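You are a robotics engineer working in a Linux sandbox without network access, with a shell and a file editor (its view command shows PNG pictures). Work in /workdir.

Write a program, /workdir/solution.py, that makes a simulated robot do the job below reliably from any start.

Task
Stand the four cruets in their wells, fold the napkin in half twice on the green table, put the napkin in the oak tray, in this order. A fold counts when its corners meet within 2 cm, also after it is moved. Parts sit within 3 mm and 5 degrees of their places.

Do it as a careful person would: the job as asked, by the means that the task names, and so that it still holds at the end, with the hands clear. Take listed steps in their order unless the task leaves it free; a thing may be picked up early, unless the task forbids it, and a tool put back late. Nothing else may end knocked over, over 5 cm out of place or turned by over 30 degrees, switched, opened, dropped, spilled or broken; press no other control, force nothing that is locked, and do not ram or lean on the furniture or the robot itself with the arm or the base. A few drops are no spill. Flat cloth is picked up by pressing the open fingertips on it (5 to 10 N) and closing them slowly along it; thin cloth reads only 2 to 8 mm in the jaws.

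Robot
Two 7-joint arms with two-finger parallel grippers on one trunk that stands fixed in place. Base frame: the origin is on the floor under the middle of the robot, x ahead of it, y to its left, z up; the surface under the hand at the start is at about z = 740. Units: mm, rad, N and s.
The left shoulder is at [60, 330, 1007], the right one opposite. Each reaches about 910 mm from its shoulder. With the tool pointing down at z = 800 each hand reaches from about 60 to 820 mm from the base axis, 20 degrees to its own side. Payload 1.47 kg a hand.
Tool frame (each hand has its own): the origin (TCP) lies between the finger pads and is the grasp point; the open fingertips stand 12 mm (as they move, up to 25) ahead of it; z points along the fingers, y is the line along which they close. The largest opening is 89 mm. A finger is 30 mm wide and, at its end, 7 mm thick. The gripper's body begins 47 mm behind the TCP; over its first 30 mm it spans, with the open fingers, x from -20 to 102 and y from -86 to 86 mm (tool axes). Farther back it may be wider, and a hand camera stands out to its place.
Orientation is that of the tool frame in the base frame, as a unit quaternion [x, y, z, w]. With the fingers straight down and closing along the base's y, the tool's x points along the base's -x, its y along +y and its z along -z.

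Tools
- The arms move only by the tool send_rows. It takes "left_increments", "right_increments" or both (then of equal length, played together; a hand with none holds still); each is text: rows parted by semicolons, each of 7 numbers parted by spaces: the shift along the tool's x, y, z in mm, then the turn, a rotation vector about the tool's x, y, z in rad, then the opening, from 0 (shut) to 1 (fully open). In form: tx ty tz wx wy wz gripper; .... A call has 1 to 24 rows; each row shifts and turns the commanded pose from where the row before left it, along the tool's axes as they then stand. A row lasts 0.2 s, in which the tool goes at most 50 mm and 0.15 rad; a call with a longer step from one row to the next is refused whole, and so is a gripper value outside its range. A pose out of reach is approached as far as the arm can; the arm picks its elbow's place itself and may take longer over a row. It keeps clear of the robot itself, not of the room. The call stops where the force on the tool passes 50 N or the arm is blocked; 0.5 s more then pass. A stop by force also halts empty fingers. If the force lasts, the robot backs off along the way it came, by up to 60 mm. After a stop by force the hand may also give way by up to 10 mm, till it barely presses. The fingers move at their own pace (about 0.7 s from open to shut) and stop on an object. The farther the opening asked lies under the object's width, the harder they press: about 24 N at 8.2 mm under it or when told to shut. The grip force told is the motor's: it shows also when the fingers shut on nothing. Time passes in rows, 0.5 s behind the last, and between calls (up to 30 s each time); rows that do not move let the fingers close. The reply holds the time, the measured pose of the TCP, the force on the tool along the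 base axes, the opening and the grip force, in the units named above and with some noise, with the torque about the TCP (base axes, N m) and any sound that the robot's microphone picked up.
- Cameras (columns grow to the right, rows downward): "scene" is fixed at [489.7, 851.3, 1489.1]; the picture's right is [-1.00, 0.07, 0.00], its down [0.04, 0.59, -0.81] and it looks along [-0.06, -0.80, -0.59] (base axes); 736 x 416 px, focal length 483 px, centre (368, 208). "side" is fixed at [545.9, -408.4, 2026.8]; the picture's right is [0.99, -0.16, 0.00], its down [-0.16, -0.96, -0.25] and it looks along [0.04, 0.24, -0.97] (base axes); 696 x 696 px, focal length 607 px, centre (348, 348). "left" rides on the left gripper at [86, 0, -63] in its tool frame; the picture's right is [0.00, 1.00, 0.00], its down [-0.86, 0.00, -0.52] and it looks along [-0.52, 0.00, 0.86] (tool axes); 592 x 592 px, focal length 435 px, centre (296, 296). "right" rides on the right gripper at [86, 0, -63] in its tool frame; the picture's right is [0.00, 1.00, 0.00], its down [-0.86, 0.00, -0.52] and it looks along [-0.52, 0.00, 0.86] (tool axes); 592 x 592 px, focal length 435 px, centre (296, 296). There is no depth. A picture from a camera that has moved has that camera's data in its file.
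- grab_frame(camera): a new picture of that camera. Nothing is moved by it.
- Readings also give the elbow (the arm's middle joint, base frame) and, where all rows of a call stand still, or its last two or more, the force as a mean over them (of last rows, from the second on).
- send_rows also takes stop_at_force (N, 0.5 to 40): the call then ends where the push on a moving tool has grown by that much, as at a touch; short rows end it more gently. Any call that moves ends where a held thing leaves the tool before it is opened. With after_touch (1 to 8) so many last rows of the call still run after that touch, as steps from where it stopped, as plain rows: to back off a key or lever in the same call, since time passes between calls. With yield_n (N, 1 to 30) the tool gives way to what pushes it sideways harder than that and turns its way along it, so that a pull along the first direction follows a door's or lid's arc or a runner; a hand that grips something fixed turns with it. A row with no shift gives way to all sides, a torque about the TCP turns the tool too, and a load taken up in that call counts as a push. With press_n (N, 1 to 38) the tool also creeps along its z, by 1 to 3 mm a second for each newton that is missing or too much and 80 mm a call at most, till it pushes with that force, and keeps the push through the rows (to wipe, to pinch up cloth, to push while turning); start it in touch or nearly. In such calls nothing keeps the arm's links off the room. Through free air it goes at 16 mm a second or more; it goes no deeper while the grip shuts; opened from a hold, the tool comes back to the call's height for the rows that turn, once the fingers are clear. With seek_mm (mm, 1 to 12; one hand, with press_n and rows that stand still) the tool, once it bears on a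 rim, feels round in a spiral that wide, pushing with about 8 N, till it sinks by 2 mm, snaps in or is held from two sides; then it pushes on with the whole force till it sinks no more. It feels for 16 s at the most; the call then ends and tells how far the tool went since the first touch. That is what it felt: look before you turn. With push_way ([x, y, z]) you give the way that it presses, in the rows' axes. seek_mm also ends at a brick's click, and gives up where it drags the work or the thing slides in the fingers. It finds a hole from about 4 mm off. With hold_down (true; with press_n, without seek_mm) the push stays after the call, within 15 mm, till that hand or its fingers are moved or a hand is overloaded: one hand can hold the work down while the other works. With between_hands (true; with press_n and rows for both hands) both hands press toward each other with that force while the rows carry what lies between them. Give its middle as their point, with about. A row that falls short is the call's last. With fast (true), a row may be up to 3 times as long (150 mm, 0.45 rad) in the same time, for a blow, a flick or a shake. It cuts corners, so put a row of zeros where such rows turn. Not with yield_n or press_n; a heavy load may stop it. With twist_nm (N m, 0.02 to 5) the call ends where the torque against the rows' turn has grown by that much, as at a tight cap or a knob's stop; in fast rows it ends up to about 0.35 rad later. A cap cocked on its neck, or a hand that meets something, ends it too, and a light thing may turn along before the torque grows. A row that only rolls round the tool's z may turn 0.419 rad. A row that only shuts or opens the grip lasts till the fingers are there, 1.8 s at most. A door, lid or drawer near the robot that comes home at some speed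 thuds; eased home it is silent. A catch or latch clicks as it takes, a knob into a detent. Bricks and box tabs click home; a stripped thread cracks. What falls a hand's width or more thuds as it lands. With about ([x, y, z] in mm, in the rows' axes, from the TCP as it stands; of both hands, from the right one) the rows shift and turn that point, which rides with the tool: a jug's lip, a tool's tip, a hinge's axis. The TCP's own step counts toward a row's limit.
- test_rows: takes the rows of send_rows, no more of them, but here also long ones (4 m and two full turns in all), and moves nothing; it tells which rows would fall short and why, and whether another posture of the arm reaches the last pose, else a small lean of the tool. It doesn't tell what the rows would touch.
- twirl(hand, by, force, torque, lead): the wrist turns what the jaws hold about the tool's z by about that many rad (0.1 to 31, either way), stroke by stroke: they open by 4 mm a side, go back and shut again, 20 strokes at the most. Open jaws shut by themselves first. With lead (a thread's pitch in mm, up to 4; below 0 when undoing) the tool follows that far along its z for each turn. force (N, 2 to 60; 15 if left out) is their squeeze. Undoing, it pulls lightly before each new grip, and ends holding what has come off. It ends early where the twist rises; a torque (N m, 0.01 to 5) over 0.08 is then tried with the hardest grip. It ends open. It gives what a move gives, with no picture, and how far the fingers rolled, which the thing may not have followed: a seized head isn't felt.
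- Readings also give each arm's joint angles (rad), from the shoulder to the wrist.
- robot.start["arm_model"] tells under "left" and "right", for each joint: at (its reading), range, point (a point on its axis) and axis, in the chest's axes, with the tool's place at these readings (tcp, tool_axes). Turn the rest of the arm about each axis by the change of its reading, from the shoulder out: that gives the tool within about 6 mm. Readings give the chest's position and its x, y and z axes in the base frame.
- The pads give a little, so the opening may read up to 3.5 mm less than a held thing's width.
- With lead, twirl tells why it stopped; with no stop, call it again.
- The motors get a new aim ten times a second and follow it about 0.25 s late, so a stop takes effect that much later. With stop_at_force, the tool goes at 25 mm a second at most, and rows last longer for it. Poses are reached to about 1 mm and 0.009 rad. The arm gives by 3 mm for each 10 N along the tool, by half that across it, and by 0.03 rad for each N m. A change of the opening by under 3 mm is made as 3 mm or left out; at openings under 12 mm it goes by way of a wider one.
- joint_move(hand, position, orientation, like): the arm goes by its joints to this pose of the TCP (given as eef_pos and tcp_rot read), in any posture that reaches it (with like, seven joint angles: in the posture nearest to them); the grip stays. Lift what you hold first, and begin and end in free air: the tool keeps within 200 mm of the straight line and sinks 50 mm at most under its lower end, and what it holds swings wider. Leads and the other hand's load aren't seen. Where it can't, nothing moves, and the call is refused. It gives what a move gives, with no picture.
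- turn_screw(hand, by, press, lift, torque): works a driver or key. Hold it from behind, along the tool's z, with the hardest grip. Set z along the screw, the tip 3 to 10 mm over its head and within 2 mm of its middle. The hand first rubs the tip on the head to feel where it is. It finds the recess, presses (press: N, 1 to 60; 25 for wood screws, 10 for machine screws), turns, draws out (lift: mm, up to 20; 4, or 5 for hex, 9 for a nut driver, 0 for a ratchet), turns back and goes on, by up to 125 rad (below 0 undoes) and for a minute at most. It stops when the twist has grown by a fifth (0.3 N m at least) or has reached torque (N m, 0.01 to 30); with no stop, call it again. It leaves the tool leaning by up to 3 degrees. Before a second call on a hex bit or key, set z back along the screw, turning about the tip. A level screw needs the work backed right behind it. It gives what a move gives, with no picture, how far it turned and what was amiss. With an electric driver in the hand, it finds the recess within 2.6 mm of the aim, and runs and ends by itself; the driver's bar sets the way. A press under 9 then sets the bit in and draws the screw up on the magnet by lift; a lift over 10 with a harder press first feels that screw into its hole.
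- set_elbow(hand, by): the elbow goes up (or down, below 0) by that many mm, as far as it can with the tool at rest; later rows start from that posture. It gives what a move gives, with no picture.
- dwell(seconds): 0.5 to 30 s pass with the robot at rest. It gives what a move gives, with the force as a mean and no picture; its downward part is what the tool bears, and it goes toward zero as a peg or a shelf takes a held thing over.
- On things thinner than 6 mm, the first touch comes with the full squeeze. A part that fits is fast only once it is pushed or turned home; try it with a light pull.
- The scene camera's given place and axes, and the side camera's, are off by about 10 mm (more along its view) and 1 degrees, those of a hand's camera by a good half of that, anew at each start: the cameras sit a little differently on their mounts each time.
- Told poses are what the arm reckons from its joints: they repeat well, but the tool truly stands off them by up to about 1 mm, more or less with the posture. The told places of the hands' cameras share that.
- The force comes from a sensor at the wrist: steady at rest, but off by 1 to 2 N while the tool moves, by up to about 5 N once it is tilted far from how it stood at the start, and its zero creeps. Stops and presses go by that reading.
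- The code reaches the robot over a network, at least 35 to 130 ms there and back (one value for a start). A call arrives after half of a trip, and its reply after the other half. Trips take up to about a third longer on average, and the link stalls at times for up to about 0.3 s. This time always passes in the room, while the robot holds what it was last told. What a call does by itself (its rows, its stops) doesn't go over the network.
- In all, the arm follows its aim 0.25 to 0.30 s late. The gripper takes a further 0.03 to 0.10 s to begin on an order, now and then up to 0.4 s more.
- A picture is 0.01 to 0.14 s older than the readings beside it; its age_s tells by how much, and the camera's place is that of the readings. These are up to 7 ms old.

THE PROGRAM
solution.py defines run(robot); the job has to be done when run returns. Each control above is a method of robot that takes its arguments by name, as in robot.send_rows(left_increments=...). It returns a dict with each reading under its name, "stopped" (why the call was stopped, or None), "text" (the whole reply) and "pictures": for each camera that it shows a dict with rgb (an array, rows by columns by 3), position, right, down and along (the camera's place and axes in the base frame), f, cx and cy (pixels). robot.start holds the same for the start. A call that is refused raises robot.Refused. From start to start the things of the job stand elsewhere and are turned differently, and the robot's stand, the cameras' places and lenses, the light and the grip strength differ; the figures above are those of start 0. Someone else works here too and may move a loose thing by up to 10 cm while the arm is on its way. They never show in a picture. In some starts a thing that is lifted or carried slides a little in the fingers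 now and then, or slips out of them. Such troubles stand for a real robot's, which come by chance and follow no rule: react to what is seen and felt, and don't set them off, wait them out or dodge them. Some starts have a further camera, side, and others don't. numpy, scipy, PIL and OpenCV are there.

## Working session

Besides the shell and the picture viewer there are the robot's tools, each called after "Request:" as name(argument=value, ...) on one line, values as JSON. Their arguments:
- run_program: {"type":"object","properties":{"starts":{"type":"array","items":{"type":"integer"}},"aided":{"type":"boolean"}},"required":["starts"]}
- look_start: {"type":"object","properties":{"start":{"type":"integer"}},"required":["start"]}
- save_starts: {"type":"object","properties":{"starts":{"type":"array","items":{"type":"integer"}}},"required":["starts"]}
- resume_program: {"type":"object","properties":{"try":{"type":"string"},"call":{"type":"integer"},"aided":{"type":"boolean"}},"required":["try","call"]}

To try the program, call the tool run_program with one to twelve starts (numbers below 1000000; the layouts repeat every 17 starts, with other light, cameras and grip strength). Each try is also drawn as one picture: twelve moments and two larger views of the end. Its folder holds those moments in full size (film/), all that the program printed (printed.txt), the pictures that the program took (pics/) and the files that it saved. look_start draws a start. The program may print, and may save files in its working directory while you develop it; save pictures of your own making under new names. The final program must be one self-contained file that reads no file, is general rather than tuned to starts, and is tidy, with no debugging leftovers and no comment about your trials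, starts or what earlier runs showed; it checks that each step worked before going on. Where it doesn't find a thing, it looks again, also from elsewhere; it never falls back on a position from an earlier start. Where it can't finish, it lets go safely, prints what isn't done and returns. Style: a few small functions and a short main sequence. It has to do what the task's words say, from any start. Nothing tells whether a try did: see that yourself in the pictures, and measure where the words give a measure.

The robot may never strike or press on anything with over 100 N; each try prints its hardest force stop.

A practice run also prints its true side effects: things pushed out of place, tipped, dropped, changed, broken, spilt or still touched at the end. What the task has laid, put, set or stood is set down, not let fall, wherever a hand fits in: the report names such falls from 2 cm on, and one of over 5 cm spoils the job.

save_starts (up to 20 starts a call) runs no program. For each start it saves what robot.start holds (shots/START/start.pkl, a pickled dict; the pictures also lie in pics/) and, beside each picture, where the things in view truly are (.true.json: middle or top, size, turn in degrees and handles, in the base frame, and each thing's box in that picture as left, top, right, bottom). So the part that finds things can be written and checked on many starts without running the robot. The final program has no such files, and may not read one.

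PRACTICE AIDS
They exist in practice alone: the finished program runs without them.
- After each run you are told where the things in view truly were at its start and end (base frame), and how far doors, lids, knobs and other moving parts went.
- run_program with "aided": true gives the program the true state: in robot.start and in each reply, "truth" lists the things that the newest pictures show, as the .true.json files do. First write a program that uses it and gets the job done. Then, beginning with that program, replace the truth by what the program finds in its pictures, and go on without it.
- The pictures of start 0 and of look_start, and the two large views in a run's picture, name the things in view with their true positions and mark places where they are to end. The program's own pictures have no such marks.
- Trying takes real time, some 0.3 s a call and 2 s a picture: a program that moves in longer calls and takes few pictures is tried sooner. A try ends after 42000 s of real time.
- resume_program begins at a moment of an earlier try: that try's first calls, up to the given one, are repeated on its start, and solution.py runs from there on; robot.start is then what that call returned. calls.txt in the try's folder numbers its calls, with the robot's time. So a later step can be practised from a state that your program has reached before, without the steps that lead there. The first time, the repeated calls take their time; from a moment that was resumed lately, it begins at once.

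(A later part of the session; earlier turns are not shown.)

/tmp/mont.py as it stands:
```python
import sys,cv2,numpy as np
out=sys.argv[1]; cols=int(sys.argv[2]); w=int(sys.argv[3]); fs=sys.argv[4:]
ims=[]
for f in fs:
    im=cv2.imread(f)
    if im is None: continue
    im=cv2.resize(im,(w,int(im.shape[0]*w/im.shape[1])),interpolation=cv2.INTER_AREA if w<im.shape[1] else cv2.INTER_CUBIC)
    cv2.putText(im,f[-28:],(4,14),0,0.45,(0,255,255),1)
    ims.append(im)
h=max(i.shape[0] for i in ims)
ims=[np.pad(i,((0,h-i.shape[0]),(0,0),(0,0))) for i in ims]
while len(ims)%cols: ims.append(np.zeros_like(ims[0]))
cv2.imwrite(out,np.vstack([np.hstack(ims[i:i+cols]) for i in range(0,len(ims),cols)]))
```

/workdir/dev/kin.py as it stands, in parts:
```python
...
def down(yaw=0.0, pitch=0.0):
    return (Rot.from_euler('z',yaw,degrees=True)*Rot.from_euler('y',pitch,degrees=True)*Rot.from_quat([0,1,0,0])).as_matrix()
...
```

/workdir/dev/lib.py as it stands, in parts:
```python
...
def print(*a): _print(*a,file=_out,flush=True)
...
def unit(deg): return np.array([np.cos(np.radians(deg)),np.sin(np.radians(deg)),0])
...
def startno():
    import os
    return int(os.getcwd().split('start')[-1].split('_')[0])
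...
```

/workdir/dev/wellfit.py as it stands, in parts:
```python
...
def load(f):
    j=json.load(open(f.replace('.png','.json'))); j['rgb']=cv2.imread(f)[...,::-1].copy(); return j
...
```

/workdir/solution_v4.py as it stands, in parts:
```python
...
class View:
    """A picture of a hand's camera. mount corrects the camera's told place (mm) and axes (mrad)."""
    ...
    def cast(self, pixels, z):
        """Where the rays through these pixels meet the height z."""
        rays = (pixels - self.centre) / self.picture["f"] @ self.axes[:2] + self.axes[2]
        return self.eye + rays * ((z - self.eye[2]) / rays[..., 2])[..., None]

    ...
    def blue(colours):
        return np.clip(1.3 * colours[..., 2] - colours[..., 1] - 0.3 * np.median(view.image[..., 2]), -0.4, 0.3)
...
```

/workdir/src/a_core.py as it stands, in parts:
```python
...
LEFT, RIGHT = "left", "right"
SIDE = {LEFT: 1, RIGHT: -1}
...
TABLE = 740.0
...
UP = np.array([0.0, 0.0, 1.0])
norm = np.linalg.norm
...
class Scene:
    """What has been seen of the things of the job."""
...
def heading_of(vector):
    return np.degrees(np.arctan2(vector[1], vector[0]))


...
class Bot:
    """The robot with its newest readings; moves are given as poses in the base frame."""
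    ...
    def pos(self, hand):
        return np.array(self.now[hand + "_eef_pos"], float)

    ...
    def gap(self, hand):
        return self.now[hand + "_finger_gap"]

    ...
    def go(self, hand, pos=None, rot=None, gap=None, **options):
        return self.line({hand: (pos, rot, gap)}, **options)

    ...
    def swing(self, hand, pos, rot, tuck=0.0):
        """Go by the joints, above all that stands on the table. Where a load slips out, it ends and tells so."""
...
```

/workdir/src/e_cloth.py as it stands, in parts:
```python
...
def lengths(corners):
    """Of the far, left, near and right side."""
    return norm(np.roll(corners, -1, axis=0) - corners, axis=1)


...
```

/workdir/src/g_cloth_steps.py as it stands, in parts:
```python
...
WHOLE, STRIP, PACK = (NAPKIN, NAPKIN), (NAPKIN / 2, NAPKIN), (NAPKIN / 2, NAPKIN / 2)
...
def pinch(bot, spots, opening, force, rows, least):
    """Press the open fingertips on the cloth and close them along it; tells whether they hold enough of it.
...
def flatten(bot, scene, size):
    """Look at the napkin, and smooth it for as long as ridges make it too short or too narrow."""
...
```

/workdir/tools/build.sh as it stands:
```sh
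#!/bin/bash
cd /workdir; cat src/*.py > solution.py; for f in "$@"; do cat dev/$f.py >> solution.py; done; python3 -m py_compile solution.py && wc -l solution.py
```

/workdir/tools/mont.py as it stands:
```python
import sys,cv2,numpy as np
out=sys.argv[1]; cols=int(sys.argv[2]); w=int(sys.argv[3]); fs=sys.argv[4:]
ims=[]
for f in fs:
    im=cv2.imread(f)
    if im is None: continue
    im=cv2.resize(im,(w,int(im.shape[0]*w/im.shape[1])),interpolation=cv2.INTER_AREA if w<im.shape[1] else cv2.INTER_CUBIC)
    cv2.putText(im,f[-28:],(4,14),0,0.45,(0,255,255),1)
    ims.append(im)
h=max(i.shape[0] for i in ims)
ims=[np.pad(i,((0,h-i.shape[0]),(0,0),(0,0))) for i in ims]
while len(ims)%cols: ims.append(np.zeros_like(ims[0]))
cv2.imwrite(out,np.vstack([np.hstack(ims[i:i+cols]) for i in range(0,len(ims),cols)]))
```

Request:
run_program(starts=[3516,3518,3521,3523,3527,3540,3525,3528,3530,3533,3535,3538], aided=true)

```text
start 3516: the program ran to its end; ended at 415 s after 219 calls; force stops 0; side effects: none; picture: runs/058_start3516/film.png
truly, at the start (base frame, mm): salt shaker middle [550.0, 281.0, 771.0], turned -129.0 degrees; pepper shaker middle [653.0, 342.0, 773.0], turned 91.0 degrees; vinegar cruet middle [408.0, 330.0, 785.0], turned 124.0 degrees; oil cruet middle [737.0, 279.0, 785.0], turned -90.0 degrees; napkin middle [521.0, 6.0, 741.0], its own corners [[701.0, -150.0, 741.0], [675.0, 186.0, 741.0], [341.0, 160.0, 741.0], [363.0, -170.0, 741.0]], 100% lying open; green table top [695.0, -33.0, 740.0], turned 90.0 degrees; oak tray top [474.0, -330.0, 748.0], turned 90.0 degrees; oak tray middle [510.0, -330.0, 752.0], turned -90.0 degrees
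truly, at the end (base frame, mm): salt shaker middle [550.0, 281.0, 771.0], turned -129.0 degrees; pepper shaker middle [653.0, 342.0, 773.0], turned 91.0 degrees; vinegar cruet middle [408.0, 330.0, 785.0], turned 124.0 degrees; oil cruet middle [737.0, 279.0, 785.0], turned -90.0 degrees; napkin middle [475.0, -328.0, 750.0], its own corners [[395.0, -246.0, 749.0], [400.0, -243.0, 750.0], [398.0, -245.0, 751.0], [394.0, -253.0, 749.0]], 26% lying open; green table top [695.0, -33.0, 740.0], turned 90.0 degrees; oak tray top [474.0, -330.0, 748.0], turned 90.0 degrees; oak tray middle [510.0, -330.0, 752.0], turned -90.0 degrees; tray leaflet middle [841.0, -302.0, 873.0], turned -93.0 degrees

start 3518: the program ran to its end; ended at 521 s after 289 calls; force stops 0; side effects: none; picture: runs/058_start3518/film.png
truly, at the start (base frame, mm): salt shaker middle [389.0, 217.0, 771.0], turned 177.0 degrees; pepper shaker middle [458.0, 300.0, 773.0], turned -67.0 degrees; vinegar cruet middle [601.0, 383.0, 785.0], turned -100.0 degrees; oil cruet middle [683.0, 265.0, 785.0], turned 56.0 degrees; napkin middle [578.0, 68.0, 742.0], its own corners [[768.0, -73.0, 741.0], [723.0, 249.0, 741.0], [390.0, 204.0, 740.0], [432.0, -116.0, 741.0]], 98% lying open; green table top [745.0, -33.0, 740.0], turned 90.0 degrees; oak tray top [524.0, -330.0, 748.0], turned 90.0 degrees; oak tray middle [560.0, -330.0, 752.0], turned -90.0 degrees
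truly, at the end (base frame, mm): salt shaker middle [389.0, 217.0, 771.0], turned 177.0 degrees; pepper shaker middle [458.0, 300.0, 773.0], turned -67.0 degrees; vinegar cruet middle [601.0, 383.0, 785.0], turned -100.0 degrees; oil cruet middle [683.0, 265.0, 785.0], turned 56.0 degrees; napkin middle [521.0, 15.0, 743.0], its own corners [[403.0, -108.0, 741.0], [482.0, 181.0, 741.0], [478.0, 179.0, 741.0], [404.0, -110.0, 741.0]], 47% lying open; green table top [745.0, -33.0, 740.0], turned 90.0 degrees; oak tray top [524.0, -330.0, 748.0], turned 90.0 degrees; oak tray middle [560.0, -330.0, 752.0], turned -90.0 degrees

start 3521: the program ran to its end; ended at 389 s after 217 calls; force stops 0; side effects: none; picture: runs/058_start3521/film.png
truly, at the start (base frame, mm): salt shaker middle [296.0, 328.0, 771.0], turned -48.0 degrees; pepper shaker middle [296.0, 390.0, 773.0], turned -177.0 degrees; vinegar cruet middle [480.0, 376.0, 785.0], turned 64.0 degrees; oil cruet middle [706.0, 302.0, 785.0], turned 84.0 degrees; napkin middle [445.0, 82.0, 741.0], its own corners [[636.0, -60.0, 741.0], [586.0, 273.0, 741.0], [254.0, 222.0, 741.0], [300.0, -105.0, 741.0]], 100% lying open; green table top [595.0, 17.0, 740.0], turned 90.0 degrees; oak tray top [374.0, -280.0, 748.0], turned 90.0 degrees; oak tray middle [410.0, -280.0, 752.0], turned -90.0 degrees
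truly, at the end (base frame, mm): salt shaker middle [296.0, 328.0, 771.0], turned -48.0 degrees; pepper shaker middle [296.0, 390.0, 773.0], turned -177.0 degrees; vinegar cruet middle [480.0, 376.0, 785.0], turned 64.0 degrees; oil cruet middle [706.0, 302.0, 785.0], turned 84.0 degrees; napkin middle [373.0, -278.0, 750.0], its own corners [[302.0, -192.0, 749.0], [300.0, -191.0, 750.0], [297.0, -191.0, 751.0], [299.0, -194.0, 749.0]], 26% lying open; green table top [595.0, 17.0, 740.0], turned 90.0 degrees; oak tray top [374.0, -280.0, 748.0], turned 90.0 degrees; oak tray middle [410.0, -280.0, 752.0], turned -90.0 degrees; tray leaflet middle [816.0, -183.0, 873.0], turned -99.0 degrees

start 3523: the program ran to its end; ended at 397 s after 220 calls; force stops 0; side effects: none; picture: runs/058_start3523/film.png
truly, at the start (base frame, mm): salt shaker middle [575.0, 254.0, 771.0], turned 114.0 degrees; pepper shaker middle [456.0, 369.0, 773.0], turned 58.0 degrees; vinegar cruet middle [427.0, 229.0, 785.0], turned -125.0 degrees; oil cruet middle [605.0, 356.0, 785.0], turned -62.0 degrees; napkin middle [563.0, 6.0, 741.0], its own corners [[766.0, -120.0, 741.0], [689.0, 205.0, 741.0], [362.0, 130.0, 741.0], [435.0, -193.0, 741.0]], 100% lying open; green table top [745.0, -33.0, 740.0], turned 90.0 degrees; oak tray top [524.0, -330.0, 748.0], turned 90.0 degrees; oak tray middle [560.0, -330.0, 752.0], turned -90.0 degrees
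truly, at the end (base frame, mm): salt shaker middle [575.0, 254.0, 771.0], turned 114.0 degrees; pepper shaker middle [456.0, 369.0, 773.0], turned 58.0 degrees; vinegar cruet middle [427.0, 229.0, 785.0], turned -125.0 degrees; oil cruet middle [605.0, 356.0, 785.0], turned -62.0 degrees; napkin middle [525.0, -331.0, 750.0], its own corners [[453.0, -246.0, 749.0], [446.0, -247.0, 749.0], [444.0, -246.0, 750.0], [451.0, -252.0, 749.0]], 26% lying open; green table top [745.0, -33.0, 740.0], turned 90.0 degrees; oak tray top [524.0, -330.0, 748.0], turned 90.0 degrees; oak tray middle [560.0, -330.0, 752.0], turned -90.0 degrees; tray leaflet middle [968.0, -187.0, 873.0], turned -73.0 degrees

start 3527: the program ran to its end; ended at 332 s after 185 calls; force stops 0; side effects: none; picture: runs/058_start3527/film.png
truly, at the start (base frame, mm): salt shaker middle [315.0, 330.0, 771.0], turned -113.0 degrees; pepper shaker middle [484.0, 406.0, 773.0], turned 5.0 degrees; vinegar cruet middle [437.0, 273.0, 785.0], turned 61.0 degrees; oil cruet middle [549.0, 380.0, 785.0], turned -164.0 degrees; napkin middle [428.0, 4.0, 741.0], its own corners [[613.0, -146.0, 741.0], [577.0, 188.0, 741.0], [243.0, 152.0, 741.0], [275.0, -177.0, 741.0]], 100% lying open; green table top [595.0, -33.0, 740.0], turned 90.0 degrees; oak tray middle [410.0, -330.0, 752.0], turned -90.0 degrees; tray leaflet middle [802.0, -276.0, 873.0], turned -79.0 degrees
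truly, at the end (base frame, mm): salt shaker middle [315.0, 330.0, 771.0], turned -113.0 degrees; pepper shaker middle [484.0, 406.0, 773.0], turned 5.0 degrees; vinegar cruet middle [437.0, 273.0, 785.0], turned 61.0 degrees; oil cruet middle [549.0, 380.0, 785.0], turned -164.0 degrees; napkin middle [374.0, -329.0, 750.0], its own corners [[296.0, -246.0, 749.0], [300.0, -244.0, 750.0], [299.0, -244.0, 751.0], [295.0, -250.0, 749.0]], 26% lying open; green table top [595.0, -33.0, 740.0], turned 90.0 degrees; oak tray top [374.0, -330.0, 748.0], turned 90.0 degrees; oak tray middle [410.0, -330.0, 752.0], turned -90.0 degrees; tray leaflet middle [802.0, -276.0, 873.0], turned -79.0 degrees

start 3540: the program ran to its end; ended at 510 s after 273 calls; force stops 0; side effects: none; picture: runs/058_start3540/film.png
truly, at the start (base frame, mm): salt shaker middle [575.0, 254.0, 771.0], turned 114.0 degrees; pepper shaker middle [456.0, 369.0, 773.0], turned 58.0 degrees; vinegar cruet middle [427.0, 229.0, 785.0], turned -125.0 degrees; oil cruet middle [605.0, 356.0, 785.0], turned -62.0 degrees; napkin middle [563.0, 6.0, 741.0], its own corners [[766.0, -120.0, 741.0], [689.0, 205.0, 741.0], [362.0, 130.0, 741.0], [435.0, -193.0, 741.0]], 100% lying open; green table top [745.0, -33.0, 740.0], turned 90.0 degrees; oak tray top [524.0, -330.0, 748.0], turned 90.0 degrees; oak tray middle [560.0, -330.0, 752.0], turned -90.0 degrees
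truly, at the end (base frame, mm): salt shaker middle [575.0, 254.0, 771.0], turned 114.0 degrees; pepper shaker middle [456.0, 369.0, 773.0], turned 58.0 degrees; vinegar cruet middle [427.0, 229.0, 785.0], turned -125.0 degrees; oil cruet middle [605.0, 356.0, 785.0], turned -62.0 degrees; napkin middle [540.0, -2.0, 743.0], its own corners [[464.0, -153.0, 741.0], [483.0, 166.0, 741.0], [469.0, 151.0, 741.0], [449.0, -144.0, 741.0]], 46% lying open; green table top [745.0, -33.0, 740.0], turned 90.0 degrees; oak tray top [524.0, -330.0, 748.0], turned 90.0 degrees; oak tray middle [560.0, -330.0, 752.0], turned -90.0 degrees

start 3525: the program ran to its end; ended at 462 s after 261 calls; force stops 0; side effects: none; picture: runs/058_start3525/film.png
truly, at the start (base frame, mm): salt shaker middle [663.0, 227.0, 771.0], turned 57.0 degrees; pepper shaker middle [487.0, 255.0, 773.0], turned 172.0 degrees; vinegar cruet middle [361.0, 366.0, 785.0], turned -7.0 degrees; oil cruet middle [251.0, 401.0, 785.0], turned -129.0 degrees; napkin middle [408.0, 55.0, 741.0], its own corners [[592.0, -96.0, 741.0], [558.0, 238.0, 741.0], [224.0, 204.0, 741.0], [254.0, -125.0, 741.0]], 100% lying open; green table top [595.0, -33.0, 740.0], turned 90.0 degrees; oak tray top [374.0, -330.0, 748.0], turned 90.0 degrees; oak tray middle [410.0, -330.0, 752.0], turned -90.0 degrees; tray leaflet middle [780.0, -297.0, 873.0], turned -95.0 degrees
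truly, at the end (base frame, mm): salt shaker middle [663.0, 227.0, 771.0], turned 57.0 degrees; pepper shaker middle [487.0, 255.0, 773.0], turned 172.0 degrees; vinegar cruet middle [361.0, 366.0, 785.0], turned -7.0 degrees; oil cruet middle [251.0, 401.0, 785.0], turned -129.0 degrees; napkin middle [519.0, 15.0, 743.0], its own corners [[431.0, -128.0, 741.0], [448.0, 166.0, 741.0], [441.0, 160.0, 741.0], [428.0, -117.0, 742.0]], 45% lying open; green table top [595.0, -33.0, 740.0], turned 90.0 degrees; oak tray top [374.0, -330.0, 748.0], turned 90.0 degrees; oak tray middle [410.0, -330.0, 752.0], turned -90.0 degrees

start 3528: the program ran to its end; ended at 543 s after 299 calls; force stops 0; side effects: none; picture: runs/058_start3528/film.png
truly, at the start (base frame, mm): salt shaker middle [593.0, 268.0, 771.0], turned 111.0 degrees; pepper shaker middle [343.0, 316.0, 773.0], turned -168.0 degrees; vinegar cruet middle [490.0, 387.0, 785.0], turned 0.0 degrees; oil cruet middle [766.0, 340.0, 785.0], turned -51.0 degrees; napkin middle [447.0, 63.0, 741.0], its own corners [[642.0, -75.0, 741.0], [583.0, 256.0, 741.0], [254.0, 198.0, 741.0], [307.0, -129.0, 741.0]], 100% lying open; green table top [645.0, -33.0, 740.0], turned 90.0 degrees; oak tray top [424.0, -330.0, 748.0], turned 90.0 degrees; oak tray middle [460.0, -330.0, 752.0], turned -90.0 degrees
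truly, at the end (base frame, mm): salt shaker middle [593.0, 268.0, 771.0], turned 111.0 degrees; pepper shaker middle [343.0, 316.0, 773.0], turned -168.0 degrees; vinegar cruet middle [490.0, 387.0, 785.0], turned 0.0 degrees; oil cruet middle [766.0, 340.0, 785.0], turned -51.0 degrees; napkin middle [427.0, -329.0, 750.0], its own corners [[349.0, -246.0, 750.0], [353.0, -245.0, 750.0], [349.0, -246.0, 751.0], [348.0, -250.0, 749.0]], 26% lying open; green table top [645.0, -33.0, 740.0], turned 90.0 degrees; oak tray top [424.0, -330.0, 748.0], turned 90.0 degrees; oak tray middle [460.0, -330.0, 752.0], turned -90.0 degrees; tray leaflet middle [850.0, -193.0, 873.0], turned -98.0 degrees

start 3530: the program ran to its end; ended at 393 s after 216 calls; force stops 0; side effects: none; picture: runs/058_start3530/film.png
truly, at the start (base frame, mm): salt shaker middle [424.0, 228.0, 771.0], turned 151.0 degrees; pepper shaker middle [724.0, 218.0, 773.0], turned 13.0 degrees; vinegar cruet middle [520.0, 232.0, 785.0], turned 95.0 degrees; oil cruet middle [713.0, 292.0, 785.0], turned -131.0 degrees; napkin middle [518.0, 11.0, 741.0], its own corners [[707.0, -134.0, 741.0], [661.0, 200.0, 741.0], [329.0, 154.0, 741.0], [371.0, -174.0, 741.0]], 100% lying open; green table top [695.0, -33.0, 740.0], turned 90.0 degrees; oak tray top [474.0, -330.0, 748.0], turned 90.0 degrees; oak tray middle [510.0, -330.0, 752.0], turned -90.0 degrees
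truly, at the end (base frame, mm): salt shaker middle [424.0, 228.0, 771.0], turned 151.0 degrees; pepper shaker middle [724.0, 218.0, 773.0], turned 13.0 degrees; vinegar cruet middle [520.0, 232.0, 785.0], turned 95.0 degrees; oil cruet middle [713.0, 292.0, 785.0], turned -131.0 degrees; napkin middle [474.0, -331.0, 750.0], its own corners [[396.0, -246.0, 749.0], [402.0, -245.0, 751.0], [399.0, -246.0, 751.0], [394.0, -252.0, 749.0]], 26% lying open; green table top [695.0, -33.0, 740.0], turned 90.0 degrees; oak tray top [474.0, -330.0, 748.0], turned 90.0 degrees; oak tray middle [510.0, -330.0, 752.0], turned -90.0 degrees; tray leaflet middle [928.0, -227.0, 873.0], turned -94.0 degrees

start 3533: the program ran to its end; ended at 456 s after 236 calls; force stops 0; side effects: none; picture: runs/058_start3533/film.png
truly, at the start (base frame, mm): salt shaker middle [550.0, 281.0, 771.0], turned -129.0 degrees; pepper shaker middle [653.0, 342.0, 773.0], turned 91.0 degrees; vinegar cruet middle [408.0, 330.0, 785.0], turned 124.0 degrees; oil cruet middle [737.0, 279.0, 785.0], turned -90.0 degrees; napkin middle [521.0, 6.0, 741.0], its own corners [[701.0, -150.0, 741.0], [675.0, 186.0, 741.0], [341.0, 160.0, 741.0], [363.0, -170.0, 741.0]], 100% lying open; green table top [695.0, -33.0, 740.0], turned 90.0 degrees; oak tray top [474.0, -330.0, 748.0], turned 90.0 degrees; oak tray middle [510.0, -330.0, 752.0], turned -90.0 degrees; tray leaflet middle [841.0, -302.0, 873.0], turned -93.0 degrees
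truly, at the end (base frame, mm): salt shaker middle [550.0, 281.0, 771.0], turned -129.0 degrees; pepper shaker middle [653.0, 342.0, 773.0], turned 91.0 degrees; vinegar cruet middle [408.0, 330.0, 785.0], turned 124.0 degrees; oil cruet middle [737.0, 279.0, 785.0], turned -90.0 degrees; napkin middle [474.0, -322.0, 754.0], its own corners [[401.0, -291.0, 749.0], [416.0, -205.0, 756.0], [385.0, -211.0, 768.0], [399.0, -303.0, 749.0]], 33% lying open; green table top [695.0, -33.0, 740.0], turned 90.0 degrees; oak tray top [474.0, -330.0, 748.0], turned 90.0 degrees; oak tray middle [510.0, -330.0, 752.0], turned -90.0 degrees; tray leaflet middle [841.0, -302.0, 873.0], turned -93.0 degrees

start 3535: the program ran to its end; ended at 525 s after 280 calls; force stops 0; side effects: none; picture: runs/058_start3535/film.png
truly, at the start (base frame, mm): salt shaker middle [389.0, 217.0, 771.0], turned 177.0 degrees; pepper shaker middle [458.0, 300.0, 773.0], turned -67.0 degrees; vinegar cruet middle [601.0, 382.0, 785.0], turned -100.0 degrees; oil cruet middle [683.0, 264.0, 785.0], turned 56.0 degrees; napkin middle [578.0, 68.0, 742.0], its own corners [[768.0, -73.0, 741.0], [723.0, 249.0, 741.0], [390.0, 204.0, 740.0], [432.0, -116.0, 741.0]], 98% lying open; green table top [745.0, -33.0, 740.0], turned 90.0 degrees; oak tray top [524.0, -330.0, 748.0], turned 90.0 degrees; oak tray middle [560.0, -330.0, 752.0], turned -90.0 degrees
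truly, at the end (base frame, mm): salt shaker middle [389.0, 217.0, 771.0], turned 177.0 degrees; pepper shaker middle [458.0, 300.0, 773.0], turned -67.0 degrees; vinegar cruet middle [601.0, 382.0, 785.0], turned -100.0 degrees; oil cruet middle [683.0, 265.0, 785.0], turned 55.0 degrees; napkin middle [548.0, 2.0, 743.0], its own corners [[490.0, -163.0, 741.0], [474.0, 167.0, 741.0], [462.0, 149.0, 741.0], [474.0, -152.0, 741.0]], 47% lying open; green table top [745.0, -33.0, 740.0], turned 90.0 degrees; oak tray top [524.0, -330.0, 748.0], turned 90.0 degrees; oak tray middle [560.0, -330.0, 752.0], turned -90.0 degrees

start 3538: the program ran to its end; ended at 396 s after 218 calls; force stops 0; side effects: none; picture: runs/058_start3538/film.png
truly, at the start (base frame, mm): salt shaker middle [296.0, 328.0, 771.0], turned -48.0 degrees; pepper shaker middle [296.0, 390.0, 773.0], turned -177.0 degrees; vinegar cruet middle [480.0, 376.0, 785.0], turned 64.0 degrees; oil cruet middle [706.0, 302.0, 785.0], turned 84.0 degrees; napkin middle [445.0, 82.0, 741.0], its own corners [[636.0, -60.0, 741.0], [586.0, 273.0, 741.0], [254.0, 222.0, 741.0], [300.0, -105.0, 741.0]], 100% lying open; green table top [595.0, 17.0, 740.0], turned 90.0 degrees; oak tray top [374.0, -280.0, 748.0], turned 90.0 degrees; oak tray middle [410.0, -280.0, 752.0], turned -90.0 degrees
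truly, at the end (base frame, mm): salt shaker middle [296.0, 328.0, 771.0], turned -48.0 degrees; pepper shaker middle [296.0, 390.0, 773.0], turned -177.0 degrees; vinegar cruet middle [480.0, 376.0, 785.0], turned 64.0 degrees; oil cruet middle [706.0, 302.0, 785.0], turned 84.0 degrees; napkin middle [376.0, -278.0, 750.0], its own corners [[304.0, -196.0, 749.0], [295.0, -195.0, 750.0], [294.0, -195.0, 751.0], [302.0, -197.0, 749.0]], 27% lying open; green table top [595.0, 17.0, 740.0], turned 90.0 degrees; oak tray top [374.0, -280.0, 748.0], turned 90.0 degrees; oak tray middle [410.0, -280.0, 752.0], turned -90.0 degrees; tray leaflet middle [816.0, -183.0, 873.0], turned -99.0 degrees
```

```bash
cd /workdir && for d in runs/058*; do echo $d $(grep "^V" $d/log.txt); grep -E "PINCH|Stopped|Error" $d/log.txt | cut -c7-150; grep spot_cloth $d/log.txt | tail -2 | sed 's/.*TRUE/   /' | cut -c1-120; done
```

```text
runs/058_start3516 V protrude 6
inset 14.5 lean 14 F 16 pro -1 -2 corner 4.1 [(3.0, 21.5), (3.7, 21.3)] dt 25
inset 12 lean 14 F 16 pro -2 1 corner 6.1 [(3.0, 20.8), (3.7, 21.1)] dt 19
inset 14.5 lean 14 F 16 pro -2 1 corner 5.9 [(3.3, 15.4), (1.9, 20.9)] dt 31
inset 12 lean 14 F 16 pro -2 -0 corner 3.1 [(3.0, 20.9), (3.7, 17.6)] dt 16
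    pairs 12 7 all 17 top 756 [[423, 121], [427, 124], [422, 119], [420, 109]]
    pairs 7 3 all 12 top 763 [[395, -246], [400, -243], [398, -245], [394, -253]]
runs/058_start3518 V protrude 9
inset 14.5 lean 14 F 16 pro -3 0 corner 3.2 [(2.9, 21.7), (2.1, 21.8)] dt 34
inset 12 lean 14 F 16 pro -4 2 corner 4.2 [(2.9, 22.3), (4.0, 22.1)] dt 29
inset 14.5 lean 14 F 16 pro -4 1 corner 6.7 [(3.2, 22.1), (2.1, 21.9)] dt 21
inset 12 lean 14 F 16 pro -3 -0 corner 2.6 [(2.9, 21.7), (2.1, 21.9)] dt 21
inset 14.5 lean 14 F 16 pro -5 -0 corner 6.6 [(2.9, 21.9), (2.5, 21.5)] dt 27
inset 12 lean 14 F 16 pro -3 2 corner 3.1 [(2.9, 20.4), (2.1, 18.8)] dt 25
    pairs 1 5 all 300 top 771 [[420, -123], [465, 174], [460, 173], [421, -123]]
    pairs 2 3 all 338 top 745 [[406, -136], [477, 194], [474, 193], [408, -137]]
runs/058_start3521 V protrude 6
inset 12 lean 14 F 16 pro -1 -2 corner 1.2 [(2.8, 21.2), (2.1, 19.2)] dt 13
inset 14.5 lean 14 F 16 pro -1 -4 corner 5.5 [(3.2, 21.0), (2.1, 20.9)] dt 18
inset 12 lean 14 F 16 pro -3 -5 corner 3.1 [(2.8, 21.0), (2.1, 6.4)] dt 30
inset 14.5 lean 14 F 16 pro -1 -8 corner 7.6 [(2.8, 16.0), (3.7, 20.5)] dt 16
    pairs 29 4 all 29 top 759 [[424, 152], [423, 153], [420, 151], [407, 129]]
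    pairs 4 3 all 5 top 763 [[302, -192], [300, -191], [297, -191], [299, -194]]
runs/058_start3523 V protrude 9
inset 12 lean 14 F 16 pro -2 -2 corner 1.4 [(3.2, 18.0), (2.4, 19.2)] dt 13
inset 14.5 lean 14 F 16 pro -2 -1 corner 8.9 [(2.7, 21.6), (3.2, 21.8)] dt 22
inset 12 lean 14 F 16 pro -2 0 corner 3.3 [(2.7, 22.4), (1.9, 17.5)] dt 20
inset 14.5 lean 14 F 16 pro -2 0 corner 8.5 [(2.7, 22.1), (3.2, 21.5)] dt 36
    pairs 17 4 all 17 top 756 [[427, 119], [420, 120], [417, 118], [420, 103]]
    pairs 6 2 all 9 top 765 [[453, -246], [446, -247], [444, -246], [451, -252]]
runs/058_start3525 V protrude 6
inset 12 lean 14 F 16 pro -2 -2 corner 0.8 [(3.1, 17.7), (2.1, 26.9)] dt 18
inset 14.5 lean 14 F 16 pro -2 -1 corner 3.7 [(2.9, 21.2), (2.1, 28.0)] dt 18
inset 12 lean 14 F 16 pro -7 -3 corner -6.1 [(2.9, 21.1), (2.1, 19.2)] dt 16
inset 14.5 lean 14 F 16 pro -9 -1 corner -1.1 [(2.9, 26.0), (2.1, 19.5)] dt 13
inset 12 lean 14 F 16 pro -4 -5 corner -0.6 [(2.9, 27.7), (2.1, 27.9)] dt 27
inset 14.5 lean 14 F 16 pro -9 -5 corner -0.6 [(2.9, 17.6), (2.3, 20.2)] dt 27
    pairs 20 11 all 328 top 768 [[443, -155], [461, 173], [452, 166], [434, -137]]
    pairs 11 11 all 338 top 758 [[442, -153], [452, 185], [443, 178], [437, -143]]
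runs/058_start3527 V protrude 6
inset 14.5 lean 14 F 16 pro -1 -2 corner 3.4 [(3.2, 20.6), (3.6, 21.1)] dt 12
inset 12 lean 14 F 16 pro -1 1 corner 3.9 [(3.2, 19.4), (3.6, 20.7)] dt 34
inset 14.5 lean 14 F 16 pro -1 -0 corner 5.9 [(2.9, 17.5), (3.6, 21.0)] dt 16
    pairs 8 1 all 13 top 756 [[418, 111], [422, 115], [421, 115], [415, 104]]
    pairs 4 1 all 8 top 762 [[296, -246], [300, -244], [299, -244], [295, -250]]
runs/058_start3528 V protrude 9
inset 12 lean 14 F 16 pro -2 -3 corner 0.7 [(3.1, 18.0), (2.0, 17.5)] dt 29
inset 14.5 lean 14 F 16 pro -2 -0 corner 6.4 [(2.7, 27.6), (2.0, 18.5)] dt 25
inset 12 lean 14 F 16 pro -3 -2 corner -3.1 [(2.7, 19.9), (2.0, 27.8)] dt 19
inset 14.5 lean 14 F 16 pro -2 -3 corner 3.8 [(2.7, 28.4), (2.0, 17.3)] dt 15
inset 12 lean 14 F 16 pro -8 -1 corner -3.9 [(2.7, 22.4), (2.0, 25.1)] dt 27
inset 14.5 lean 14 F 16 pro -4 -2 corner 1.8 [(2.7, 17.7), (3.7, 16.6)] dt 23
    pairs 10 3 all 13 top 757 [[427, 108], [430, 110], [427, 111], [424, 98]]
    pairs 4 4 all 7 top 764 [[349, -246], [353, -245], [349, -246], [348, -250]]
runs/058_start3530 V protrude 6
inset 14.5 lean 14 F 16 pro -1 -2 corner 3.5 [(2.8, 27.9), (3.6, 28.0)] dt 31
inset 12 lean 14 F 16 pro -1 -0 corner 3.9 [(2.8, 28.0), (2.0, 14.9)] dt 17
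inset 14.5 lean 14 F 16 pro -4 1 corner 4.9 [(2.8, 22.5), (2.0, 28.2)] dt 36
inset 12 lean 14 F 16 pro -3 0 corner 2.7 [(2.8, 28.1), (3.1, 27.7)] dt 10
    pairs 14 4 all 18 top 758 [[423, 117], [428, 119], [426, 116], [418, 104]]
    pairs 6 3 all 11 top 763 [[396, -246], [402, -245], [399, -246], [394, -252]]
runs/058_start3533 V protrude 9
inset 14.5 lean 14 F 16 pro -2 -2 corner 1.5 [(2.6, 27.9), (3.3, 27.8)] dt 21
inset 12 lean 14 F 16 pro -1 -1 corner 3.3 [(2.6, 28.5), (3.6, 22.7)] dt 27
inset 14.5 lean 14 F 16 pro -1 -1 corner 4.8 [(2.6, 27.6), (2.0, 21.1)] dt 26
inset 12 lean 14 F 16 pro -3 -0 corner -1.1 [(2.6, 28.0), (2.6, 28.2)] dt 33
inset 14.5 lean 14 F 16 pro -2 1 corner -2.1 [(5.0, 28.0), (3.3, 27.8)] dt 22
    pairs 14 39 all 107 top 759 [[425, 14], [466, 98], [427, 98], [422, 0]]
    pairs 12 34 all 100 top 781 [[401, -291], [416, -205], [385, -211], [399, -303]]
runs/058_start3535 V protrude 6
inset 12 lean 14 F 16 pro -5 -1 corner -1.1 [(2.7, 22.4), (1.9, 24.2)] dt 18
inset 14.5 lean 14 F 16 pro -8 -1 corner 0.8 [(2.7, 28.1), (1.9, 24.2)] dt 36
inset 12 lean 14 F 16 pro -4 -9 corner -5.0 [(2.7, 27.9), (1.9, 18.0)] dt 28
inset 14.5 lean 14 F 16 pro -8 -10 corner -5.0 [(3.2, 20.9), (1.9, 24.1)] dt 19
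inset 12 lean 14 F 16 pro -4 -17 corner -8.8 [(3.2, 18.0), (1.9, 28.0)] dt 25
inset 14.5 lean 14 F 16 pro -7 -9 corner -7.6 [(2.7, 27.8), (1.9, 27.2)] dt 21
    pairs 32 11 all 332 top 770 [[482, -169], [476, 163], [467, 157], [460, -146]]
    pairs 9 9 all 336 top 761 [[474, -164], [466, 172], [459, 167], [465, -161]]
runs/058_start3538 V protrude 9
inset 12 lean 14 F 16 pro -2 -2 corner 1.1 [(2.4, 28.1), (2.0, 28.0)] dt 28
inset 14.5 lean 14 F 16 pro -7 -3 corner 3.3 [(3.3, 17.7), (2.0, 22.8)] dt 26
inset 12 lean 14 F 16 pro -2 -4 corner 2.7 [(2.4, 27.5), (2.0, 23.2)] dt 21
inset 14.5 lean 14 F 16 pro -4 -6 corner 5.1 [(2.9, 27.6), (3.3, 28.1)] dt 21
    pairs 14 1 all 14 top 757 [[427, 159], [418, 160], [417, 160], [420, 147]]
    pairs 2 1 all 10 top 763 [[304, -196], [295, -195], [294, -195], [302, -197]]
runs/058_start3540 V protrude 9
inset 14.5 lean 14 F 16 pro -4 -1 corner 1.9 [(3.2, 21.5), (3.5, 20.8)] dt 32
inset 12 lean 14 F 16 pro -2 -1 corner 3.2 [(3.2, 17.1), (3.5, 20.9)] dt 15
inset 14.5 lean 14 F 16 pro -2 -2 corner 5.4 [(2.9, 20.9), (1.9, 15.8)] dt 14
inset 12 lean 14 F 16 pro -7 -0 corner -4.6 [(3.2, 20.8), (1.9, 20.8)] dt 27
inset 14.5 lean 14 F 16 pro -2 -10 corner -3.5 [(2.9, 20.9), (1.9, 17.3)] dt 34
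inset 12 lean 14 F 16 pro -10 -8 corner -6.8 [(2.9, 18.7), (1.9, 18.6)] dt 25
    pairs 21 13 all 324 top 770 [[450, -160], [483, 162], [472, 156], [438, -143]]
    pairs 9 11 all 337 top 756 [[455, -159], [474, 173], [464, 168], [447, -163]]
```

```bash
cd /workdir && cat > dev/e34.py <<'EOF'


from PIL import Image
def _peek(bot,tag,cams=('scene',)):
    for cam in cams:
        r=bot.robot.grab_frame(camera=cam)
        Image.fromarray(np.asarray(r['pictures'][cam]['rgb'],np.uint8)).save('pk_%s_%s.png'%(tag,cam))
        t=[q for q in r.get('truth',[]) if q['name']=='napkin']
    c=np.array(t[0]['own_corners']) if t else None
    print(tag,[(h[0],bot.pos(h).round().tolist(),bot.gap(h),bot.now[h+'_grasp_force']) for h in SIDE],'' if c is None else ('T %.0f'%max(norm(a-b) for a in c for b in c),c.astype(int).tolist(),t[0]['top_z']))

def _run(robot):
    bot,scene=Bot(robot),Scene(); _B[0]=bot
    CAL={3605: ([460.7, -479.4, -0.2], [-1.7, -3.5, -6.4, 7.7, -3.0, -8.8]), 3610: ([409.5, -330.2, 0.1], [-2.6, -1.1, 4.4, -1.9, -6.8, 4.3]), 3611: ([561.2, -428.9, -0.3], [-0.7, 0.2, -0.4, 3.4, -5.2, 1.4])}[startno()]
    scene.tray=np.array(CAL[0]); bot.mount[RIGHT][:]=CAL[1]
    scene.napkin=np.array([[505,20,740.]]*4)
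    flatten(bot,scene,STRIP)
    far_right, far_left, near_left, near_right = scene.napkin
    yaw = heading_of(far_left + near_left - far_right - near_right) - 90
    middle, half = scene.napkin.mean(axis=0), np.mean(lengths(scene.napkin)[1::2]) / 2
    u=unit(yaw)
    far, near = middle + u * (half - 18) + UP * 1.8, middle - u * (half - 16.5) + UP * 2.5
    bot.swing(LEFT, far + [30, 200, 190], down(yaw + 180), -180)
    bot.swing(RIGHT, near + UP * 130 - u*60, down(yaw), -35)
    bot.go(LEFT, far + UP * 130)
    print(pinch(bot, {LEFT: (far, down(yaw + 180, 10, yaw + 180), 0)}, 48, 10, 6, {LEFT: 2.2}))
    p0=bot.pos(LEFT); p0[2]=TABLE+27
    bot.go(RIGHT,near+UP*70-u*90,down(yaw,25,yaw))
    for h in (20,45,70,95):
        bot.go(LEFT,p0+UP*h-u*(152-np.sqrt(152**2-(h+22)**2))*0.8,step=15)
        _peek(bot,'h%d'%h,('right','left','scene'))
EOF
tools/build.sh log e34
```

```text
1306 solution.py
```

Request:
resume_program(try="051_start3611", call=211, aided=true)

```text
start 3611: the program ran to its end; ended at 333 s after 31 calls; force stops 0; side effects: tt napkin is still touched; picture: runs/059_start3611/film.png
truly, at the start (base frame, mm): salt shaker middle [503.0, 254.0, 771.0], turned 40.0 degrees; pepper shaker middle [486.0, 147.0, 773.0], turned 158.0 degrees; vinegar cruet middle [672.0, 227.0, 785.0], turned -104.0 degrees; oil cruet middle [411.0, 114.0, 785.0], turned 61.0 degrees; napkin middle [595.0, -68.0, 741.0], its own corners [[786.0, -210.0, 741.0], [736.0, 123.0, 741.0], [404.0, 72.0, 741.0], [450.0, -255.0, 741.0]], 100% lying open; green table top [745.0, -133.0, 740.0], turned 90.0 degrees; oak tray top [524.0, -430.0, 748.0], turned 90.0 degrees
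truly, at the end (base frame, mm): salt shaker middle [681.0, -332.0, 779.0], turned 32.0 degrees; pepper shaker middle [681.0, -388.0, 781.0], turned -165.0 degrees; vinegar cruet middle [682.0, -449.0, 793.0], turned -127.0 degrees; oil cruet middle [682.0, -516.0, 793.0], turned 59.0 degrees; napkin middle [517.0, 11.0, 769.0], its own corners [[488.0, -138.0, 741.0], [482.0, 159.0, 741.0], [481.0, 159.0, 742.0], [487.0, -137.0, 741.0]], 35% lying open; green table top [745.0, -133.0, 740.0], turned 90.0 degrees; oak tray top [524.0, -430.0, 748.0], turned 90.0 degrees
```

```bash
cd /workdir && d=$(ls -d runs/059*); cat $d/log.txt | cut -c1-260; python3 tools/mont.py /tmp/m.png 4 440 $d/pk_h{20,45,70,95}_right.png $d/pk_h{20,45,70,95}_scene.png
```

```text
2 t303 spot_cloth [[608, -161], [614, 178], [447, 179], [439, -160]] [339. 167. 339. 169.] 0.96 TRUE pairs 2 1 all 339 top 743 [[441, -163], [443, 176], [442, 176], [440, -161]]
13 t323 squeeze ('l', 4.1, 16.4)
True
h20 [('l', [590.0, 8.0, 787.0], 3.5, 15.2), ('r', [369.0, 13.0, 815.0], 88.8, 0.0)] ('T 335', [[464, -160, 741], [463, 175, 741], [462, 175, 741], [463, -158, 741]], 778.0)
h45 [('l', [582.0, 8.0, 812.0], 3.5, 15.6), ('r', [369.0, 13.0, 815.0], 88.8, 0.0)] ('T 329', [[470, -156, 741], [470, 173, 741], [469, 173, 741], [470, -155, 741]], 803.0)
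h70 [('l', [569.0, 7.0, 838.0], 3.5, 15.5), ('r', [369.0, 13.0, 815.0], 88.8, 0.0)] ('T 320', [[478, -150, 741], [477, 170, 741], [476, 170, 741], [477, -149, 741]], 828.0)
h95 [('l', [551.0, 10.0, 862.0], 3.5, 15.4), ('r', [369.0, 13.0, 815.0], 88.8, 0.1)] ('T 297', [[488, -138, 741], [482, 159, 741], [481, 159, 742], [487, -137, 741]], 851.0)
END real 130 t 332.7 TRUE pairs 2 1 all 339 top 743 [[441, -163], [443, 176], [442, 176], [440, -161]]
```

View /tmp/m.png

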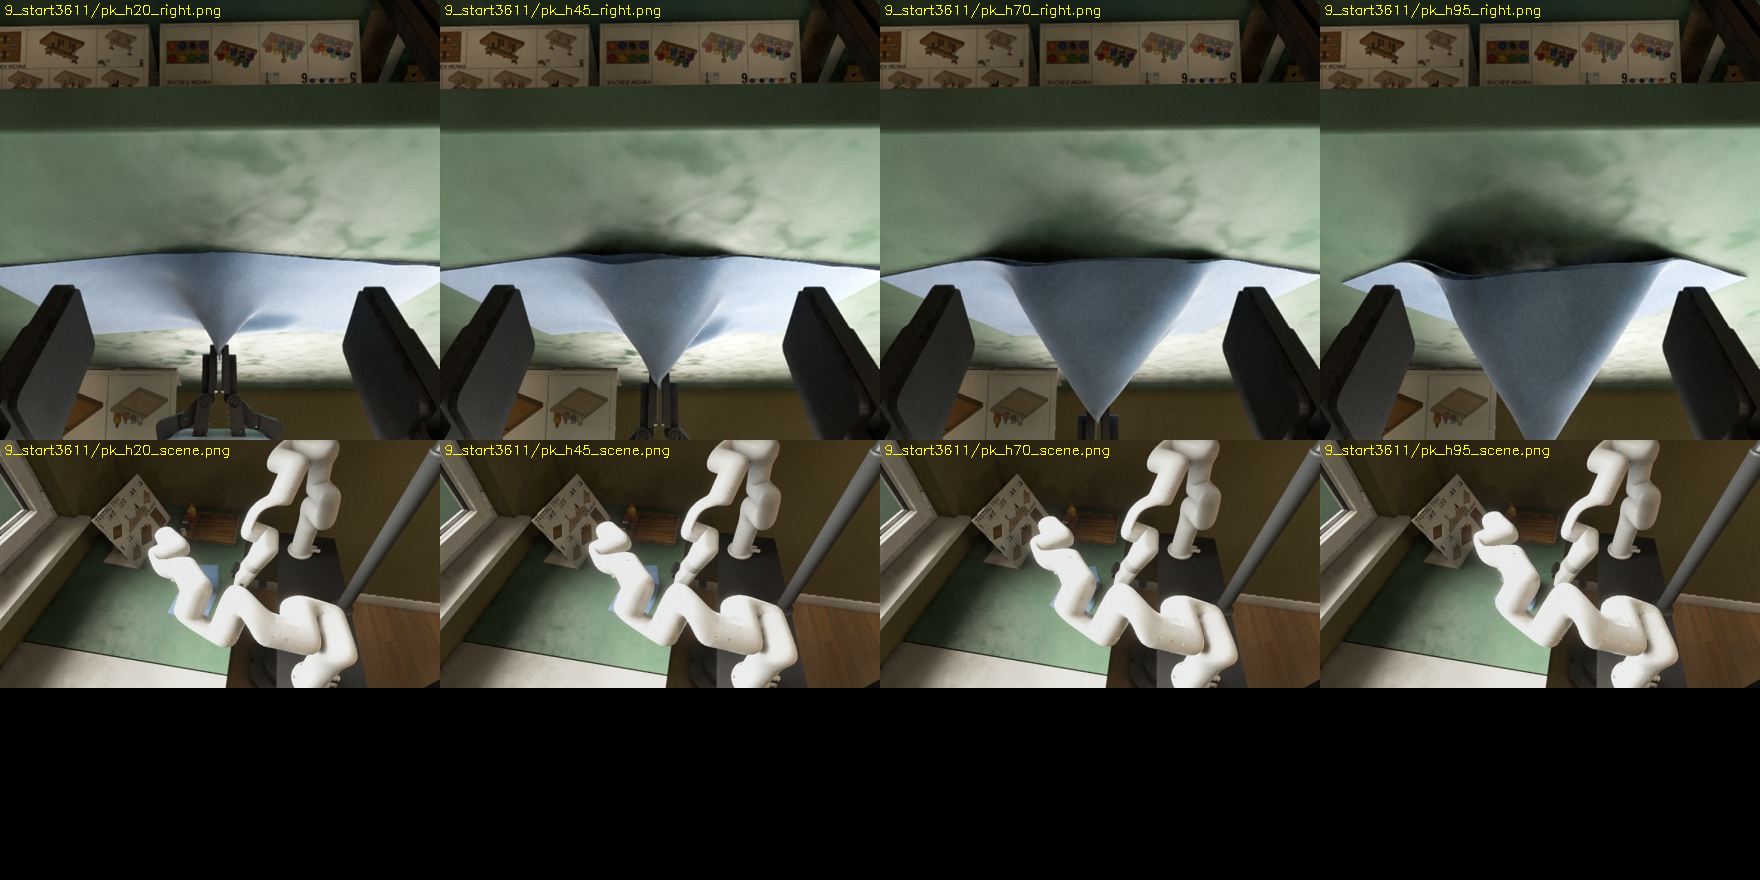

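```bash
cd /workdir && d=$(ls -d runs/059*); ls $d/pics | grep json | tail -14 | tr '\n' ' '; cat > /tmp/arch.py <<'EOF'
import sys,glob,json,numpy as np,importlib.util
from PIL import Image
spec=importlib.util.spec_from_file_location('S','/workdir/solution_v4.py'); S=importlib.util.module_from_spec(spec); sys.modules['S']=S; spec.loader.exec_module(S)
np.set_printoptions(precision=0,suppress=True,linewidth=200)
d=glob.glob('/workdir/runs/059*')[0]
fs=sorted(glob.glob(d+'/pics/*_right.json'))[-4:]
m=np.array([-0.7, 0.2, -0.4, 3.4, -5.2, 1.4])
for f,apex in zip(fs,([590,8,778],[582,8,803],[569,7,828],[551,10,851])):
    p=json.load(open(f)); p={k:(np.array(v) if isinstance(v,list) else v) for k,v in p.items()}; p['rgb']=np.array(Image.open(f[:-5]+'.png').convert('RGB')); v=S.View(p,m)
    im=p['rgb'].astype(float); blue=(im[...,2]>im[...,1]*1.05)&(im[...,2]>45)
    print(f[-14:],v.eye)
    out=[]
    for col in range(56,560,40):
        rows=np.nonzero(blue[200:,col])[0]
        if not len(rows): continue
        px=np.array([col,rows[0]+200.]); q=v.cast(px,742); ray=(q-v.eye)/np.linalg.norm(q-v.eye)
        # geodesic distance from the held point
        best=None
        out.append((px,q,ray))
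    print(' on table',[o[1][:2].round().astype(int).tolist() for o in out])
    px,q,ray=out[len(out)//2]
    for t in np.arange(100,200,1.):
        P=v.eye+ray*t
        if np.linalg.norm(P-apex)<=147: print('  M',P); break
EOF
python3 /tmp/arch.py; python3 tools/mont.py /tmp/m.png 2 592 $d/pk_h{45,70}_right.png $d/pk_h{45,70}_left.png
```

```text
248_right.json 250_right.json 266_right.json 267_left.json 268_scene.json 270_right.json 271_left.json 272_scene.json 274_right.json 275_left.json 276_scene.json 278_right.json 279_left.json 280_scene.json 266_right.json [265.  14. 836.]
 on table [[452, -105], [449, -84], [446, -64], [443, -44], [442, -25], [442, -7], [441, 11], [443, 30], [446, 49], [450, 68], [453, 88], [455, 108], [458, 128]]
270_right.json [265.  14. 836.]
 on table [[456, -106], [450, -84], [446, -64], [443, -44], [446, -26], [443, -7], [444, 11], [448, 30], [447, 49], [449, 68], [453, 88], [457, 108], [463, 130]]
274_right.json [265.  14. 836.]
 on table [[461, -109], [452, -85], [445, -64], [450, -46], [455, -28], [451, -8], [451, 11], [451, 30], [450, 49], [457, 70], [453, 88], [458, 108], [465, 131]]
278_right.json [265.  14. 836.]
 on table [[471, -113], [454, -86], [458, -68], [478, -53], [480, -32], [473, -10], [465, 11], [462, 31], [458, 50], [458, 70], [456, 89], [455, 108], [470, 133]]
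  M [441.  11. 753.]
```

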